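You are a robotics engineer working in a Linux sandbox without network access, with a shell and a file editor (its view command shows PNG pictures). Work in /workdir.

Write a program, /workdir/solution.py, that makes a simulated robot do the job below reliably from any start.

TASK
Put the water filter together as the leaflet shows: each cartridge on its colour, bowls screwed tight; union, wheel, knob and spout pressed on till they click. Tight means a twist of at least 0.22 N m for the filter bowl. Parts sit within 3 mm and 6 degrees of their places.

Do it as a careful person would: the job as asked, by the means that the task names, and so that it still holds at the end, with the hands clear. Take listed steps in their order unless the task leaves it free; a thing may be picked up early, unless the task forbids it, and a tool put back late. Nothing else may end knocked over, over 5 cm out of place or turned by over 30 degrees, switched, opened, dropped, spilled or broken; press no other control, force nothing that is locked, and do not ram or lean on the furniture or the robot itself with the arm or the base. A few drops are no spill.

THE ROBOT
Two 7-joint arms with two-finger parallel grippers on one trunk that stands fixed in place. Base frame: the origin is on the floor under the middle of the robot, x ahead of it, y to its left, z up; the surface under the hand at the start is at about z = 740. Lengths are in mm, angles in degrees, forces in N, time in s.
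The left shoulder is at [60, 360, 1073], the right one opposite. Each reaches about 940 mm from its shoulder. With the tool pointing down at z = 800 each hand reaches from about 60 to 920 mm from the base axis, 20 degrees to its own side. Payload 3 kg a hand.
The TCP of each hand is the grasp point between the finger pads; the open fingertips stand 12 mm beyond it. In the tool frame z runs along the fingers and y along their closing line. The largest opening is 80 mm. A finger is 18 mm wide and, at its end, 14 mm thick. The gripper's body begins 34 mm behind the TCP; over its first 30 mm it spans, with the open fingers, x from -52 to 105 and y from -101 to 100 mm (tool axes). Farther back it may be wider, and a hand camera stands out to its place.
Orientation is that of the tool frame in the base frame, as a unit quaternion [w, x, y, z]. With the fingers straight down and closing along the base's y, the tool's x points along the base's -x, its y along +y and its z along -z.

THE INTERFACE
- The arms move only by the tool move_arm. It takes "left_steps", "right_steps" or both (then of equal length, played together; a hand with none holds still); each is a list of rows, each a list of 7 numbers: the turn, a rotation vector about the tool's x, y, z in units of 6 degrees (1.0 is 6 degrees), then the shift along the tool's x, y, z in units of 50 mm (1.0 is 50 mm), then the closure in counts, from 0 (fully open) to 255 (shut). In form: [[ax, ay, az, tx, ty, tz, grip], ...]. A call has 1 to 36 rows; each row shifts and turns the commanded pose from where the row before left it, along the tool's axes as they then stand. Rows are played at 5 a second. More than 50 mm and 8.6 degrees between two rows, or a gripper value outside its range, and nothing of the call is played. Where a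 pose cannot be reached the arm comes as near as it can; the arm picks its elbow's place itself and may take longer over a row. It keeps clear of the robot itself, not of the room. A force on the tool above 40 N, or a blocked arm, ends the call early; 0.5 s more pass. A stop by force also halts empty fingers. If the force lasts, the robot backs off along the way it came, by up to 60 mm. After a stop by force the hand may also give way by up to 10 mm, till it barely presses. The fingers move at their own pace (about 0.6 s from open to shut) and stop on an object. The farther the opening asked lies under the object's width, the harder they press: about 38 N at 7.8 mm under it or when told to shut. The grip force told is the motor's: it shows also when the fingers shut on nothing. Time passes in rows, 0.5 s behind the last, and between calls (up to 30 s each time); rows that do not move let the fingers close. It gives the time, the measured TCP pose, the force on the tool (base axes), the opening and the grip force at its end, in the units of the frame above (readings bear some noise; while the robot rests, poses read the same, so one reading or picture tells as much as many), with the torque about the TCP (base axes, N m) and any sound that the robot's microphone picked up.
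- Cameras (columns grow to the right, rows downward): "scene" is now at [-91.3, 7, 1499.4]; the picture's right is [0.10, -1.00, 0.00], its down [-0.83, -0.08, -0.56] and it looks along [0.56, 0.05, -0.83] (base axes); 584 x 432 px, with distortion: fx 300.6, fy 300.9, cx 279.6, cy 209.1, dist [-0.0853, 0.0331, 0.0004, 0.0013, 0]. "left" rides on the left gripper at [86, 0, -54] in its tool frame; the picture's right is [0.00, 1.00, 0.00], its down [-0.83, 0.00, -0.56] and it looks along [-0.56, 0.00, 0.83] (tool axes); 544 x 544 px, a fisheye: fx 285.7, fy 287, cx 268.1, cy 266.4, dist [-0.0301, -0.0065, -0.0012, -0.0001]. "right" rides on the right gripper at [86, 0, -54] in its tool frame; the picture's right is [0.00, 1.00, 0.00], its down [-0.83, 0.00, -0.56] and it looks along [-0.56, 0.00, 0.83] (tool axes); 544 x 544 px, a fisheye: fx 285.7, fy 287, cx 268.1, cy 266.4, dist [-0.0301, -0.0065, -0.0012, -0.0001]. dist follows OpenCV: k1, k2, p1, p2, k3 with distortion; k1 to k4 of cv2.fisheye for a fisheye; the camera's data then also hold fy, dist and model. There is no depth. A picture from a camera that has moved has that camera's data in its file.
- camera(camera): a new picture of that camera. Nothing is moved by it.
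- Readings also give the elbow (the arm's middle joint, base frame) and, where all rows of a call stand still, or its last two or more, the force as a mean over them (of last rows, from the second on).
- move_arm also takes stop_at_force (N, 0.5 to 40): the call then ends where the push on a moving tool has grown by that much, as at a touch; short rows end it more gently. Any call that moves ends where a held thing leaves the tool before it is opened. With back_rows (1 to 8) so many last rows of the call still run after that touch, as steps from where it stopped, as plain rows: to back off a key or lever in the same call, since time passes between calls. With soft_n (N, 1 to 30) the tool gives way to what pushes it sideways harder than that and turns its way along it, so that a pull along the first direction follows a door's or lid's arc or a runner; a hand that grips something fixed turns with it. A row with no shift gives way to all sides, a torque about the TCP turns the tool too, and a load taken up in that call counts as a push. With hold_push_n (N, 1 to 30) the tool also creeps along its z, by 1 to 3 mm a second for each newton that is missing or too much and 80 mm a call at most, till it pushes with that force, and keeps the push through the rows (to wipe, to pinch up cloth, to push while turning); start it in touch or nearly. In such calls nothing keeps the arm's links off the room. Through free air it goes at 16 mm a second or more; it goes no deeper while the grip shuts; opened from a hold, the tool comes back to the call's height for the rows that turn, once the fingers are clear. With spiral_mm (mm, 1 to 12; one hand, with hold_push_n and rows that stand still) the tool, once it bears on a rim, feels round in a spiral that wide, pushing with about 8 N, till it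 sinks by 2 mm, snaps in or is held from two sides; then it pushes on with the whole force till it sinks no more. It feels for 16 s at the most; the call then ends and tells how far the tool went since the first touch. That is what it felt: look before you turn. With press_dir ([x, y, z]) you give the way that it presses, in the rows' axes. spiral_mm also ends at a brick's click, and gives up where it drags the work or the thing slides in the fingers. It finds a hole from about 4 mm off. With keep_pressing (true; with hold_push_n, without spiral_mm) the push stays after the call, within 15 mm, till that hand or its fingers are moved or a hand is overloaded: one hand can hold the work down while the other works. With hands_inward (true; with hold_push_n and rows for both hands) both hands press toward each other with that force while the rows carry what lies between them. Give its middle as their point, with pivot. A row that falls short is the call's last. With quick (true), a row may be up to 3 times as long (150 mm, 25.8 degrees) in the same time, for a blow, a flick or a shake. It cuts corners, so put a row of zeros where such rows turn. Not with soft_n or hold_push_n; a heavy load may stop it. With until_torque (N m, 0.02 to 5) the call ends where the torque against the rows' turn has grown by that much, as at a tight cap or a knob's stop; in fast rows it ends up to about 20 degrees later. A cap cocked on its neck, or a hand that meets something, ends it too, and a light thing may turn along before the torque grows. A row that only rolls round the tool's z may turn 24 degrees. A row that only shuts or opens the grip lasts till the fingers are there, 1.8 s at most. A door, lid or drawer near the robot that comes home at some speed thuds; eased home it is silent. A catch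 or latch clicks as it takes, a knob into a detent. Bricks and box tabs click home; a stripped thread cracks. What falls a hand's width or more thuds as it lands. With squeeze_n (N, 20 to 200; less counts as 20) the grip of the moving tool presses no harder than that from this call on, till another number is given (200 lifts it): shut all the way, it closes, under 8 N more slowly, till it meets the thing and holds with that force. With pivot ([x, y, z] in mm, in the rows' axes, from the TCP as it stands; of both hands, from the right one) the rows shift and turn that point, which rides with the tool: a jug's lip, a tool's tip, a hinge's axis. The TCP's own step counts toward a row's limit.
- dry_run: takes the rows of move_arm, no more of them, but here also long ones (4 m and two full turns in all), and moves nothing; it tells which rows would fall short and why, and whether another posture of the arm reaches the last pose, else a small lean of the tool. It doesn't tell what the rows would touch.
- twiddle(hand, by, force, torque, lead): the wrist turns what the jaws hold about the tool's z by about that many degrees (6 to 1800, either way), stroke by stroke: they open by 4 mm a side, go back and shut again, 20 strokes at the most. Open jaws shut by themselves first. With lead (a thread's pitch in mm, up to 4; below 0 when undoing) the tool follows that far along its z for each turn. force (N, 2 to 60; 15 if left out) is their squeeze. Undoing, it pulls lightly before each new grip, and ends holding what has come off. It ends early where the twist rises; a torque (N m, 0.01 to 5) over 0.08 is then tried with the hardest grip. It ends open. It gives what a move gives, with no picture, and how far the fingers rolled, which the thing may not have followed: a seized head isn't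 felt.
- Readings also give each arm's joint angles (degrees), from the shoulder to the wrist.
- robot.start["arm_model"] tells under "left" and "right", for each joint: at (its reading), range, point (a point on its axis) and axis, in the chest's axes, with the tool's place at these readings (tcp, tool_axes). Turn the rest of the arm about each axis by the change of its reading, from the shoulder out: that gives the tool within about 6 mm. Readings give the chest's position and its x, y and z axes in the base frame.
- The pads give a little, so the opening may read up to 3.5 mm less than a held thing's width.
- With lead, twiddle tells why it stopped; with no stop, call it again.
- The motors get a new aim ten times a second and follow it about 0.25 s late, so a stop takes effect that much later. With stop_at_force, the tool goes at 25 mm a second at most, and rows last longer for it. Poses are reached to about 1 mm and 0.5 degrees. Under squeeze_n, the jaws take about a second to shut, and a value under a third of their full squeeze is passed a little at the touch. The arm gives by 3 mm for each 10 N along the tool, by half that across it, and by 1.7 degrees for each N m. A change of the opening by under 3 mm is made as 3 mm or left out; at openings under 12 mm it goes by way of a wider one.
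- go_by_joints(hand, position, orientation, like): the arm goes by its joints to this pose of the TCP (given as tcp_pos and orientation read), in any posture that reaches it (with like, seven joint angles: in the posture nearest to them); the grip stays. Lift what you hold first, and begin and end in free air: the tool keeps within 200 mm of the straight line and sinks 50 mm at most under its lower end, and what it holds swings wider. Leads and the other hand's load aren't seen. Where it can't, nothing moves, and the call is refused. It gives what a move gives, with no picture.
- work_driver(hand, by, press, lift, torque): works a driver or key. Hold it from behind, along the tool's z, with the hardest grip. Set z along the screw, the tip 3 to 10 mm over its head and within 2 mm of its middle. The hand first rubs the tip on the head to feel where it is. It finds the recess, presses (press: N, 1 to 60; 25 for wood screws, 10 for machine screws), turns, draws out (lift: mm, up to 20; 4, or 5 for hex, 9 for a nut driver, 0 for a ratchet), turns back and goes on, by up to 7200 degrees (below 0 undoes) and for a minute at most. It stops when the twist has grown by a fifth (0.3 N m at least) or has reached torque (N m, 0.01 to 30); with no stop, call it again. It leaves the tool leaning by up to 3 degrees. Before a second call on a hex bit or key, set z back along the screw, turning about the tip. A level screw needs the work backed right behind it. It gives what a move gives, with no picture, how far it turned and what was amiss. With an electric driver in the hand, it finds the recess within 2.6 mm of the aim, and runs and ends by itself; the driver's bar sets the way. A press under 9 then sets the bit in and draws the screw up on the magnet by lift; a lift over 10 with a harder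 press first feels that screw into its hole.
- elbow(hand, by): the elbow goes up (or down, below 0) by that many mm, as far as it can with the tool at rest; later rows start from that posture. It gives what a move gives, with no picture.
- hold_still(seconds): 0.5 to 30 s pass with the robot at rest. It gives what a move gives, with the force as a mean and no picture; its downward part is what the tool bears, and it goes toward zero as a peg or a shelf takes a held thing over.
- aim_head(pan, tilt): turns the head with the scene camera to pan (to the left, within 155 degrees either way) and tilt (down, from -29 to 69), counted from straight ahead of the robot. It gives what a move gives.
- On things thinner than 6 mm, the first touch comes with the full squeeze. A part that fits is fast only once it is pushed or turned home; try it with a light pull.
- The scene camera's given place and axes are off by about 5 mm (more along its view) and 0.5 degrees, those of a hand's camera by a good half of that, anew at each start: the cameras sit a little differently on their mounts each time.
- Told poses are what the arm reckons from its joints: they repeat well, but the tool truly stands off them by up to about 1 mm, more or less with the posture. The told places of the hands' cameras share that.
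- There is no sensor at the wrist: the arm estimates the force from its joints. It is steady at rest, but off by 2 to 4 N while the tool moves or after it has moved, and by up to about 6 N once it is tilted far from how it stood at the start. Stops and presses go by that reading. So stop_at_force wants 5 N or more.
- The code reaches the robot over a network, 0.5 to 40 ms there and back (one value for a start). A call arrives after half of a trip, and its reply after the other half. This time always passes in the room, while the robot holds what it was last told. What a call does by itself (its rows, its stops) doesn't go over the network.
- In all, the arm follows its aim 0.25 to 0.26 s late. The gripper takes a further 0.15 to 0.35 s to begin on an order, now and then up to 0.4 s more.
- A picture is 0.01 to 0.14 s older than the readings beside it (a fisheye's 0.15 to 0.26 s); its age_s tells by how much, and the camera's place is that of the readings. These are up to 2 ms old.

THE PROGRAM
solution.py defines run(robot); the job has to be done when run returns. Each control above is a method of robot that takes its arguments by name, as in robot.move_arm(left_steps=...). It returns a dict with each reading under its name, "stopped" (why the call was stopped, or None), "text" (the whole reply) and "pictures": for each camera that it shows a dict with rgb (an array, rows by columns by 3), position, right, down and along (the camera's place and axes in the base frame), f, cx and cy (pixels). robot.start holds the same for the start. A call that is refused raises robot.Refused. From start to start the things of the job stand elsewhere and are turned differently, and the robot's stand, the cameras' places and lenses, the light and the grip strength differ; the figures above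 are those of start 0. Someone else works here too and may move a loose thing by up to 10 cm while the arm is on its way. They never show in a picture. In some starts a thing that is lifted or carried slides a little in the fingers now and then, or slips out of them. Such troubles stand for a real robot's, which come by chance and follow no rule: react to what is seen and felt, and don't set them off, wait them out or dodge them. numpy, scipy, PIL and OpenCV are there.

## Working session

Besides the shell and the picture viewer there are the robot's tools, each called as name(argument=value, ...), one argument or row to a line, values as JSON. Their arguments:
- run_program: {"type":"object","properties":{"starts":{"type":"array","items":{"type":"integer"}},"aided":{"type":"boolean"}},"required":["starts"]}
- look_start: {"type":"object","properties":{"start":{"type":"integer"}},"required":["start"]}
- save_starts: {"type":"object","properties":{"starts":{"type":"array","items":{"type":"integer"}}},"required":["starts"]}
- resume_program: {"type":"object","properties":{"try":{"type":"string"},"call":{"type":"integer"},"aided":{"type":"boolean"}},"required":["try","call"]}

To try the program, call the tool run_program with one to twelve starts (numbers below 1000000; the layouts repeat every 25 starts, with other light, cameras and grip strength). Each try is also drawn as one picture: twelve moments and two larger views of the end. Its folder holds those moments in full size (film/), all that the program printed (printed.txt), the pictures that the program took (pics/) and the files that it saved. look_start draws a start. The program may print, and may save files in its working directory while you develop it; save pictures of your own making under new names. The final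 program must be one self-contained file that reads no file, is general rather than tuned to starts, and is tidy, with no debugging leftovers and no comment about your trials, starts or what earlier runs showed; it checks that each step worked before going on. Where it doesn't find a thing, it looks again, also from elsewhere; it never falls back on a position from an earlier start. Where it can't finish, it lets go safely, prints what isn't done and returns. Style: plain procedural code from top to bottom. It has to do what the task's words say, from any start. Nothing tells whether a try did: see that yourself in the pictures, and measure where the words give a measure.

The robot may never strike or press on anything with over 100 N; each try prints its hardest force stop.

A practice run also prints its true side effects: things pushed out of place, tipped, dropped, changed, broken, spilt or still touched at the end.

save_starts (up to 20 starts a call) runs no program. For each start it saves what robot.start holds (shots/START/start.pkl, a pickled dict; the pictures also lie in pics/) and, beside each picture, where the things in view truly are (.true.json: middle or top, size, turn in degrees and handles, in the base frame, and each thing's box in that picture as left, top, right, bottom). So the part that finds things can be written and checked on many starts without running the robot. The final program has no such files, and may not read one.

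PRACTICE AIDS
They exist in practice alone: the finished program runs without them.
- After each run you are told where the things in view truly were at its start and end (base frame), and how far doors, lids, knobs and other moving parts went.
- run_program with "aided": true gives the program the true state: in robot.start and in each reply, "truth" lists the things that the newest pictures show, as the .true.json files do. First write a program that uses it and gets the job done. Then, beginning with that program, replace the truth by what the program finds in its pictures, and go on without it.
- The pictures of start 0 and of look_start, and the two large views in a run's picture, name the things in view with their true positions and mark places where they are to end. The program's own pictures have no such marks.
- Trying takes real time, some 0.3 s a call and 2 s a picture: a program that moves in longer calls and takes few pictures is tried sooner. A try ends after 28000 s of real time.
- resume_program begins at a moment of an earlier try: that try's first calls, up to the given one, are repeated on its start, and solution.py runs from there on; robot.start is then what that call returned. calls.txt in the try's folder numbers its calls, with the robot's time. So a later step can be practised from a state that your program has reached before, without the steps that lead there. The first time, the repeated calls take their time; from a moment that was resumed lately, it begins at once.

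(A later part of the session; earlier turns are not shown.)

View /workdir/pics/a.png

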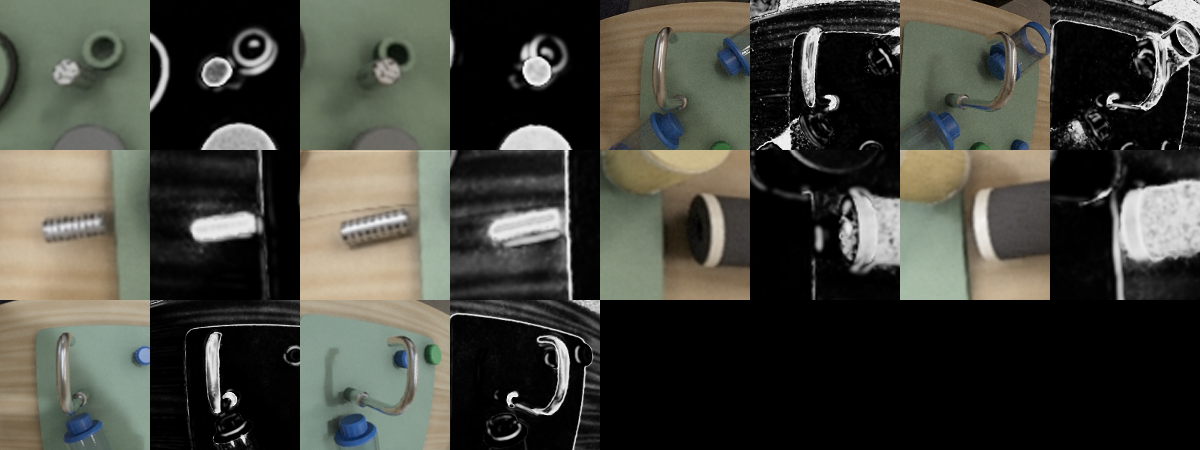

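```bash
cd /workdir; ls src dev runs; wc -l src/*.py; cat build.py
```

```text
dev:
__pycache__
base0.py
base3.pkl
base_fit.pkl
base_fit2.pkl
data.py
exp0.py
exp1.py
fitgeo.py
geo.py
he25.pkl
lg.sh
lib.py
log.txt
p2.sh
rd.py
sheet.py
short.sh
state.pkl
state2.pkl
state3.pkl
state4.pkl
state5.pkl
state6.pkl
state7.pkl
state8.pkl
state9.pkl
t_ba.py
t_ba2.py
t_ba3.py
t_ba4.py
t_base.py
t_base2.py
t_base3.py
t_cal.py
t_col.py
t_find.py
t_he.py
t_paint.py
t_parts.py
t_plan.py
t_seal.py
t_show.py
t_spout.py
t_spout2.py
t_spout3.py
t_spout4.py
t_survey.py
t_tint.py
t_x.py

runs:
002_start1
004_start0
005_start0
006_start25
007_start1
008_start1
009_start1
010_start1
011_start1
011_start3
012_start1
012_start3
013_start1
014_start1
015_start1
016_start1
017_start1
018_start1
019_start1
020_start1
021_start1
022_start1
023_start1
024_start1
025_start3
026_start100
026_start101
026_start102
026_start103
027_start100
027_start105
027_start106
027_start112
028_start1
028_start3
029_start1
030_start1
031_start1

src:
05_debug.py
10_geometry.py
20_shapes.py
30_kit.py
40_camera.py
45_find.py
50_arm.py
55_room.py
60_look.py
70_plan.py
80_handle.py
85_fit.py
90_job.py
   26 src/05_debug.py
   80 src/10_geometry.py
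  128 src/20_shapes.py
  107 src/30_kit.py
  170 src/40_camera.py
  298 src/45_find.py
  129 src/50_arm.py
   76 src/55_room.py
  128 src/60_look.py
  144 src/70_plan.py
  122 src/80_handle.py
  185 src/85_fit.py
   53 src/90_job.py
 1646 total
import glob, re, sys
final = len(sys.argv) > 1 and sys.argv[1] == 'final'
files = sorted(glob.glob('/workdir/src/[0-9]*.py'))
parts = [open(f).read().strip('\n') for f in files]
if final:
    parts = ['\n'.join(l for l in p.split('\n') if not l.rstrip().endswith('#DEBUG')).strip('\n') for p in parts]
open('/workdir/solution.py', 'w').write('\n\n\n'.join(p for p in parts if p) + '\n')
```

```bash
cd /workdir; cat src/05_debug.py src/10_geometry.py src/20_shapes.py src/30_kit.py
```

```text
import os, time, pickle, gzip  #DEBUG
from PIL import Image  #DEBUG
DEBUG = {"n": 0, "t0": time.time()}  #DEBUG
TRUE_KIND = {'bowl seal':'seal','sediment cartridge':'cream','carbon cartridge':'black','mineral cartridge':'orange','centring disc':'disc','filter bowl':'bowl','inlet strainer':'strainer','hose union':'union','month wheel':'wheel','flow knob':'knob','filter base':'base'}  #DEBUG
def note(*a):  #DEBUG
    with open("log.txt", "a") as f: print(*[np.round(x, 1) if isinstance(x, (np.ndarray, float, np.floating)) else x for x in a], file=f)  #DEBUG
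def check(cell, t):  #DEBUG
    m = middle_of(t); s = f"r{t.get('rating', 0):.2f}"; c = [x for x in cell["reading"].get("truth", []) if TRUE_KIND.get(x["name"], x["name"].split()[-1]) == t["kind"]]  #DEBUG
    if not c: return s + f" {m.round().astype(int).tolist()} t{tilt_of(t['pose']):.0f}"  #DEBUG
    x = min(c, key=lambda x: np.linalg.norm(m - x["centre"]))  #DEBUG
    return s + f" d{np.linalg.norm(m - x['centre']):.1f} t{tilt_of(t['pose']):.0f}/{x['tilt']}" + (f" y{wrap(heading(t['pose'][:3, 0]) - x['yaw']):.0f}" if t["kind"] in TURNED else "")  #DEBUG
def snap(views, things, tag, size=220):  #DEBUG
    ims = []  #DEBUG
    for v in views:  #DEBUG
        t = things[0]; c = project(v, middle_of(t)[None])[0]; r = min(260, (SHAPES[t["kind"]]["radius"] + 14) * 290 / np.linalg.norm(v["pose"][:3, 3] - middle_of(t))); k = size / 2 / r  #DEBUG
        im = cv2.warpAffine(v["rgb"], np.array([[k, 0, (r - c[0]) * k], [0, k, (r - c[1]) * k]]), (size, size), flags=cv2.INTER_AREA)  #DEBUG
        for u in things:  #DEBUG
            for p in seen_edges(SHAPES[u["kind"]], u["pose"], v, bodies(o for o in things if o is not u))[1][::2]: cv2.circle(im, tuple(int(x) for x in np.round((p - c + r) * k * 16)), 12, (0, 255, 255), -1, cv2.LINE_AA, 4)  #DEBUG
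        cv2.putText(im, f"{DEBUG['n']} {tag} {things[0]['kind']}", (2, 10), 0, .38, (255, 255, 0), 1); ims.append(im)  #DEBUG
    Image.fromarray(np.hstack(ims)).save(f"s{DEBUG['n']:03d}_{tag}_{things[0]['kind']}.jpg", quality=90); DEBUG["n"] += 1  #DEBUG
def keep(cell):  #DEBUG
    pickle.dump({"calls": DEBUG.get("calls", 0)} | {k: v for k, v in cell.items() if k not in ("robot", "reading", "ground", "clutter", "bare")} | {k: (cell[k].astype(np.float16) if k != "bare" else np.packbits(cell[k])) for k in ("ground", "clutter", "bare") if k in cell}, gzip.open(f"cell{len(cell['fitted'])}.pkl.gz", "wb"))  #DEBUG
def restore(cell):  #DEBUG
    if not os.path.exists("/workdir/resume.txt") or cell["reading"]["time_s"] < 1: return 0  #DEBUG
    cell.update(pickle.load(gzip.open(open("/workdir/resume.txt").read().strip()))); cell["ground"] = np.float32(cell["ground"]); cell["clutter"] = np.float32(cell["clutter"])  #DEBUG
    cell["bare"] = np.unpackbits(cell["bare"])[:cell["ground"].size].reshape(cell["ground"].shape) > 0; DEBUG["calls"] = cell.pop("calls"); return len(cell["fitted"])  #DEBUG
import functools
import itertools

import cv2
import numpy as np
from scipy import ndimage
from scipy.optimize import least_squares
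from scipy.spatial import cKDTree
from scipy.spatial.transform import Rotation

# ---------------------------------------------------------------------------
# Geometry. A pose is a 4 x 4 matrix; lengths are in mm, angles in degrees.
# ---------------------------------------------------------------------------

X, Y, Z = np.eye(3)
DOWN = np.diag([-1.0, 1.0, -1.0])
RANDOM = np.random.default_rng(0)


def unit(v):
    v = np.asarray(v, float)
    return v / (np.linalg.norm(v, axis=-1, keepdims=True) + 1e-12)


def turn(vector):
    return Rotation.from_rotvec(np.asarray(vector, float), degrees=True).as_matrix()


def turn_vector(rotation):
    return Rotation.from_matrix(rotation).as_rotvec(degrees=True)


def angle_between(a, b):
    return np.degrees(np.arccos(np.clip(unit(a) @ unit(b), -1, 1)))


def turn_onto(a, b):
    """The shortest rotation that takes direction a to direction b."""
    axis = np.cross(a, b)
    if np.linalg.norm(axis) < 1e-9:
        axis = np.cross(a, [0.3, 0.5, 0.8])
    return turn(unit(axis) * angle_between(a, b))


def heading(v):
    return np.degrees(np.arctan2(v[1], v[0]))


def wrap(angle):
    return (angle + 180) % 360 - 180


def pose_of(place=(0, 0, 0), rotation=np.eye(3)):
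    pose = np.eye(4)
    pose[:3, :3], pose[:3, 3] = rotation, place
    return pose


def inverse(pose):
    return pose_of(-pose[:3, :3].T @ pose[:3, 3], pose[:3, :3].T)


def apply(pose, points):
    return np.asarray(points, float) @ pose[:3, :3].T + pose[:3, 3]


def shifted(pose, by):
    return pose_of(pose[:3, 3] + by, pose[:3, :3])


def nudged(pose, twist, about):
    """The pose shifted by twist[:3] and turned by twist[3:] about a point."""
    rotation = turn(twist[3:])
    return pose_of(about + twist[:3] + rotation @ (pose[:3, 3] - about), rotation @ pose[:3, :3])


def grid(*axes):
    return np.stack(np.meshgrid(*axes, indexing="ij"), -1)


# ---------------------------------------------------------------------------
# Shapes: turned profiles and boxes, each face with a paint.
# ---------------------------------------------------------------------------

PAINTS = ["white", "red", "green", "blue", "orange", "cream", "black", "grey", "metal", "mat", "wood", "glass"]
PAINT = {name: k for k, name in enumerate(PAINTS)}


def lathe(paint, profile, at=(0, 0, 0), axis=Z):
    """Faces of a profile of (radius, height[, paint from here on]) points, walked with the solid on the left."""
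    faces = []
    for a, b in zip(profile, profile[1:]):
        paint = a[2] if len(a) > 2 else paint
        faces.append([*at, *unit(axis), a[0], a[1], b[0], b[1], PAINT[paint]])
    return faces


def pipe(paint, path, radius):
    return [lathe(paint, [(radius, 0), (radius, np.linalg.norm(b - a))], a, b - a) for a, b in zip(path, path[1:])]


def face_normal(face):
    return unit([face[9] - face[7], face[6] - face[8]])


def ring_of(face, radius, spacing, least):
    """Unit vectors all round a face's axis."""
    count = max(least, int(2 * np.pi * radius / spacing))
    angles = (np.arange(count) + 0.5) * 2 * np.pi / count
    across = turn_onto(Z, face[3:6])
    return np.outer(np.cos(angles), across[:, 0]) + np.outer(np.sin(angles), across[:, 1])


def make_shape(lathes, boxes=(), spacing=2.5):
    """Gathers what seeing and planning need: faces, boxes, rim points, flank points and points on the skin."""
    rims, flanks, skin = [], [], []
    for faces in map(np.array, lathes):
        closed = np.allclose(faces[0, 6:8], faces[-1, 8:10])
        for a, b in zip(faces, np.roll(faces, -1, 0) if closed else faces[1:]):
            na, nb, out = face_normal(a), face_normal(b), ring_of(a, a[8], spacing, 14)
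            convex = na[0] * nb[1] - na[1] * nb[0] > 0
            crease = a[10] != b[10] or (convex and na @ nb < 0.88)
            if a[8] > 0 and (crease or convex):
                rims.append(np.column_stack([a[:3] + a[9] * a[3:6] + a[8] * out, np.cross(a[3:6], out),
                                             na[0] * out + na[1] * a[3:6], nb[0] * out + nb[1] * a[3:6],
                                             np.full(len(out), crease)]))
        for face in faces:
            normal, length = face_normal(face), np.linalg.norm(face[8:10] - face[6:8])
            count = max(1, round(length / spacing))
            for k in range(count):
                radius, height = face[6:8] + (face[8:10] - face[6:8]) * (k + 0.5) / count
                if normal[0] > 0.9 and length > 2:
                    flanks.append([*face[:6], radius, height, *normal])
                out = ring_of(face, radius, 1.6 * spacing, 5)
                skin.append(np.column_stack([face[:3] + height * face[3:6] + radius * out,
                                             normal[0] * out + normal[1] * face[3:6], np.full(len(out), face[10])]))
    for low, high, paint in boxes:
        for normal in (X, Y, Z, -X, -Y):
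            start, stop = np.where(normal > 0, high, low), np.where(normal < 0, low, high)
            side = grid(*[np.linspace(a, b, int(np.ceil((b - a) / 7)) + 1) for a, b in zip(start, stop)])
            skin.append(np.array([[*point, *normal, PAINT[paint]] for point in side.reshape(-1, 3)]))
    skin = np.vstack(skin)
    middle = (skin[:, :3].min(0) + skin[:, :3].max(0)) / 2
    return {"faces": np.array(sum(lathes, [])).reshape(-1, 11), "boxes": list(boxes), "skin": skin,
            "rims": np.vstack(rims + [np.zeros((0, 13))]), "flanks": np.array(flanks).reshape(-1, 10),
            "middle": middle, "radius": np.linalg.norm(skin[:, :3] - middle, axis=1).max() + 2}


def cast(shape, eye, rays):
    """Distance to, and paint of, the first opaque face along each ray; all in the shape's own frame."""
    faces = shape["faces"][shape["faces"][:, 10] != PAINT["glass"]]
    offset, axis = eye - faces[:, :3], faces[:, 3:6]
    r0, z0, r1, z1 = faces[:, 6:10].T
    height, climb, outward = (offset * axis).sum(1), rays @ axis.T, rays @ offset.T
    flat = np.abs(z1 - z0) < 1e-6
    slope = (r1 - r0) / np.where(flat, 1, z1 - z0)
    radius = r0 + slope * (height - z0)
    a, b, c = 1 - climb ** 2, outward - height * climb, (offset ** 2).sum(1) - height ** 2
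    with np.errstate(all="ignore"):
        t = (z0 - height) / climb
        reached = a * t * t + 2 * b * t + c
        best = np.where(flat & (t > 0) & ((reached - r0 ** 2) * (reached - r1 ** 2) <= 0), t, np.inf)
        a, b, c = a - (slope * climb) ** 2, b - radius * slope * climb, c - radius ** 2
        root = np.sqrt(b * b - a * c)
        for t in ((-b - root) / a, (-b + root) / a):
            z = height + t * climb
            best = np.where(~flat & (t > 0) & ((z - z0) * (z - z1) <= 0) & (t < best), t, best)
        paints = list(faces[:, 10])
        for low, high, paint in shape["boxes"]:
            t0, t1 = (low - eye) / rays, (high - eye) / rays
            near, far = np.minimum(t0, t1).max(1), np.maximum(t0, t1).min(1)
            best = np.column_stack([best, np.where((near < far) & (near > 0), near, np.inf)])
            paints.append(PAINT[paint])
    distance = best.min(1)
    return distance, np.where(np.isfinite(distance), np.array(paints, int)[best.argmin(1)], -1)


def cast_all(things, eye, rays):
    """The same for several (shape, pose) pairs, in the base frame."""
    distance, paint = np.full(len(rays), np.inf), np.full(len(rays), -1)
    for shape, pose in things:
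        near = np.flatnonzero(np.linalg.norm(np.cross(rays, apply(pose, shape["middle"]) - eye), axis=1) < shape["radius"])
        if len(near):
            d, p = cast(shape, apply(inverse(pose), eye), rays[near] @ pose[:3, :3])
            first = d < distance[near]
            distance[near[first]], paint[near[first]] = d[first], p[first]
    return distance, paint


def outline(shape, eye):
    """Points and tangents of the edges that a shape shows to an eye, in its own frame."""
    rims, flanks = shape["rims"], shape["flanks"]
    first, second = (((eye - rims[:, :3]) * rims[:, k:k + 3]).sum(1) > 0 for k in (6, 9))
    rims = rims[(first != second) | (first & (rims[:, 12] > 0))]
    origin, axis, (radius, height, outward, upward) = flanks[:, :3], flanks[:, 3:6], flanks[:, 6:].T
    eye_height = ((eye - origin) * axis).sum(1)
    toward = eye - origin - eye_height[:, None] * axis
    cosine = (radius * outward - upward * (eye_height - height)) / (np.linalg.norm(toward, axis=1) * outward + 1e-9)
    shown = np.abs(cosine) < 0.9
    points, tangents = [rims[:, :3]], [rims[:, 3:6]]
    for side in (-1, 1):
        sine = side * np.sqrt(np.clip(1 - cosine ** 2, 0, 1))
        out = cosine[:, None] * unit(toward) + sine[:, None] * np.cross(axis, unit(toward))
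        points.append((origin + height[:, None] * axis + radius[:, None] * out)[shown])
        tangents.append((outward[:, None] * axis - upward[:, None] * out)[shown])
    return np.vstack(points), np.vstack(tangents)


# ---------------------------------------------------------------------------
# The kit. Each part stands along its z, with its origin under its middle.
# ---------------------------------------------------------------------------

TABLE = 740.0
TRAY_TOP = TABLE + 8
PLATE = 35.2
NECKS = [(-92, 30), (0, 30), (92, 30)]
INLET, WHEEL_PIN, KNOB_PIN, SOCKET = (-123.9, -42), (-46, -42), (46, -42), (123.9, -42)
CARTRIDGES = ["cream", "black", "orange"]
TRAY = (320, 240)
FIXTURES = [("holder", -125, -60)] + [(kind, x, y) for kind, y in (("pedestal", -72), ("holder", 6)) for x in (-55, 30, 115)]
KEYED = ("union", "spout")

# The leaflet's steps in their order: what goes where on the base.
STEPS = [{"name": name, "kind": kind, "seat": pose_of([*spot, height])} for name, kind, spot, height in [
    *((f"seal {k + 1}", "seal", neck, PLATE) for k, neck in enumerate(NECKS)),
    *((f"{paint} cartridge", paint, neck, PLATE) for paint, neck in zip(CARTRIDGES, NECKS)),
    *((f"disc {k + 1}", "disc", neck, PLATE + 72.6) for k, neck in enumerate(NECKS)),
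    *((f"bowl {k + 1}", "bowl", neck, 40) for k, neck in enumerate(NECKS)),
    ("strainer", "strainer", INLET, PLATE), ("union", "union", INLET, 46.3),
    ("wheel", "wheel", WHEEL_PIN, 41.3), ("knob", "knob", KNOB_PIN, 41.3), ("spout", "spout", SOCKET, 40)]]

# How far above its seat a part meets what takes it, and how far above its seat it is let go at the most.
ENTRIES = {"seal": (18, 21), **{paint: (25.5, 4) for paint in CARTRIDGES}, "disc": (12.5, 4), "bowl": (13.5, 9),
           "strainer": (22, 12), "union": (11, 7), "wheel": (10.5, 6), "knob": (10.5, 6), "spout": (20, 10)}


def box(low, high, paint):
    return np.array(low, float), np.array(high, float), paint


def base_shape():
    flush, lathes = PLATE + 0.1, []
    for (x, y), paint in zip(NECKS, CARTRIDGES):
        lathes.append(lathe("white", [(24.35, PLATE), (24.35, 53.2), (20.4, 53.2), (20.4, flush, paint), (6, flush),
                                      (6, 58), (3.4, 60.6), (0, 60.6)], (x, y, 0)))
        lathes.append(lathe("white", [(7, flush), (5.8, flush, paint), (0, flush)], (x - 8, y - 40, 0)))
    lathes.append(lathe("white", [(18, PLATE), (16.7, PLATE, "red"), (16.7, 46.6), (12.95, 46.6, "white"), (12.95, 57.2),
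                                  (7.3, 57.2), (7.3, PLATE)], (*INLET, 0)))
    for pin, paint in ((WHEEL_PIN, "green"), (KNOB_PIN, "blue")):
        lathes.append(lathe("white", [(12, PLATE), (10.85, PLATE, paint), (10.85, 40.85), (3.85, 40.85, "grey"),
                                      (3.85, 51.7), (0, 51.7)], (*pin, 0)))
    lathes.append(lathe("metal", [(11.6, PLATE), (11.6, 60), (6.85, 60), (6.85, PLATE)], (*SOCKET, 0)))
    return make_shape(lathes, [box((-150, -70, 0), (150, 70, PLATE - 0.1), "white")])


def cap(paint, radius, height, chamfer):
    return lathe(paint, [(0, 0), (radius, 0), (radius, height - 0.7 * chamfer), (radius - 1.2 * chamfer, height), (0, height)])


def cartridge_shape(paint):
    return make_shape([lathe(paint, [(7.5, 0), (18.5, 0), (18.5, 1.4, "white"), (18.5, 7.4, paint), (18.5, 77.6, "white"),
                                     (18.5, 83.6, paint), (18.5, 85), (7.5, 85), (7.5, 0)])])


def spout_shape():
    rise = [(0, -29.5 + 29.5 * np.cos(a), 95.5 + 29.5 * np.sin(a)) for a in np.radians(np.arange(0, 91, 15))]
    fall = [(0, -47 + 15 * np.cos(a), 110 + 15 * np.sin(a)) for a in np.radians(np.arange(90, 181, 22.5))]
    foot = lathe("metal", [(0, 0), (4.7, 0), (4.7, 20.5), (9, 20.5), (9, 39.8), (4.9, 39.8)])
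    mouth = lathe("metal", [(4.9, 0), (4.9, 17.5), (0, 17.5)], fall[-1], -Z)
    return make_shape([foot, mouth] + pipe("metal", np.array([(0, 0, 39.8), *rise, *fall]), 4.9))


def fixture(kind, x=0, y=0):
    profile = [(28, 0), (28, 8), (22.6, 8), (22.6, 10.7), (0, 10.7)] if kind == "pedestal" else [(10.3, 0), (10.3, 13), (6.6, 13), (6.6, 0)]
    return lathe("mat", profile, (x, y, 0))


def leaflet_shape():
    corners = np.array([(6, -210, 0), (306, -210, 0), (306, 210, 0), (6, 210, 0), (6, -210, 0)], float)
    return make_shape(pipe("white", corners, 0.2), [box((0, -210, -1), (306, 210, 0), "white")], spacing=6)


SHAPES = {
    "base": base_shape(),
    "leaflet": leaflet_shape(),
    "holder": make_shape([fixture("holder")]),
    "pedestal": make_shape([fixture("pedestal")]),
    "fixtures": make_shape([fixture(*entry) for entry in FIXTURES]),
    "seal": make_shape([lathe("black", [(25.2, 0), (29.1, 0), (29.1, 4.9), (25.2, 4.9), (25.2, 0)])]),
    **{paint: cartridge_shape(paint) for paint in CARTRIDGES},
    "disc": make_shape([lathe("grey", [(0, 0), (6, 0), (6, 12.4), (20.9, 12.4), (20.9, 20.8), (18.8, 22), (0, 22)])]),
    "bowl": make_shape([lathe("blue", [(25.6, 0), (28.4, 0), (28.4, 18), (25.6, 18), (25.6, 0)]),
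                        lathe("glass", [(28.5, 18), (28.5, 93)]),
                        lathe("blue", [(0, 93), (28.4, 93), (28.4, 98.5), (17.2, 98.5), (17.2, 114.4), (0, 114.4)])]),
    "strainer": make_shape([lathe("metal", [(0, 0), (6.6, 0), (6.6, 31.8), (7.1, 31.8), (7.1, 33), (0, 33)])]),
    "union": make_shape([cap("red", 16.9, 31.5, 2.8),
                         lathe("red", [(5.4, 16), (5.4, 26), (4.4, 34), (0, 34)], (0, 0, 23), -X)]),
    "wheel": make_shape([cap("green", 15.9, 17, 1.5)]),
    "knob": make_shape([cap("blue", 12.6, 23.5, 1.5)]),
    "spout": spout_shape(),
}


def hand_boxes(width):
    """The gripper in its tool frame: fingers first, then body, connector, camera and wrist."""
    half = width / 2
    fingers = [box((-9, half, -6), (9, half + 14, 12), "black"), box((-10.5, half + 5, -14), (10.5, half + 20, -6), "white"),
               box((-10.5, half + 10, -35), (10.5, half + 27, -14), "white")]
    fingers += [box((low[0], -high[1], low[2]), (high[0], -low[1], high[2]), paint) for low, high, paint in fingers]
    return fingers + [box((-20, -102, -60), (20, 102, -34), "white"), box((-27, -102, -115), (27, 102, -60), "white"),
                      box((-54, -18, -80), (-20, 18, -43), "black"), box((70, -18, -84), (109, 18, -47), "black"),
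                      box((27, -8, -100), (80, 8, -68), "black"), box((-46, -46, -270), (46, 46, -100), "white"),
                      box((-85, -85, -162), (0, 0, -116), "white")]
```

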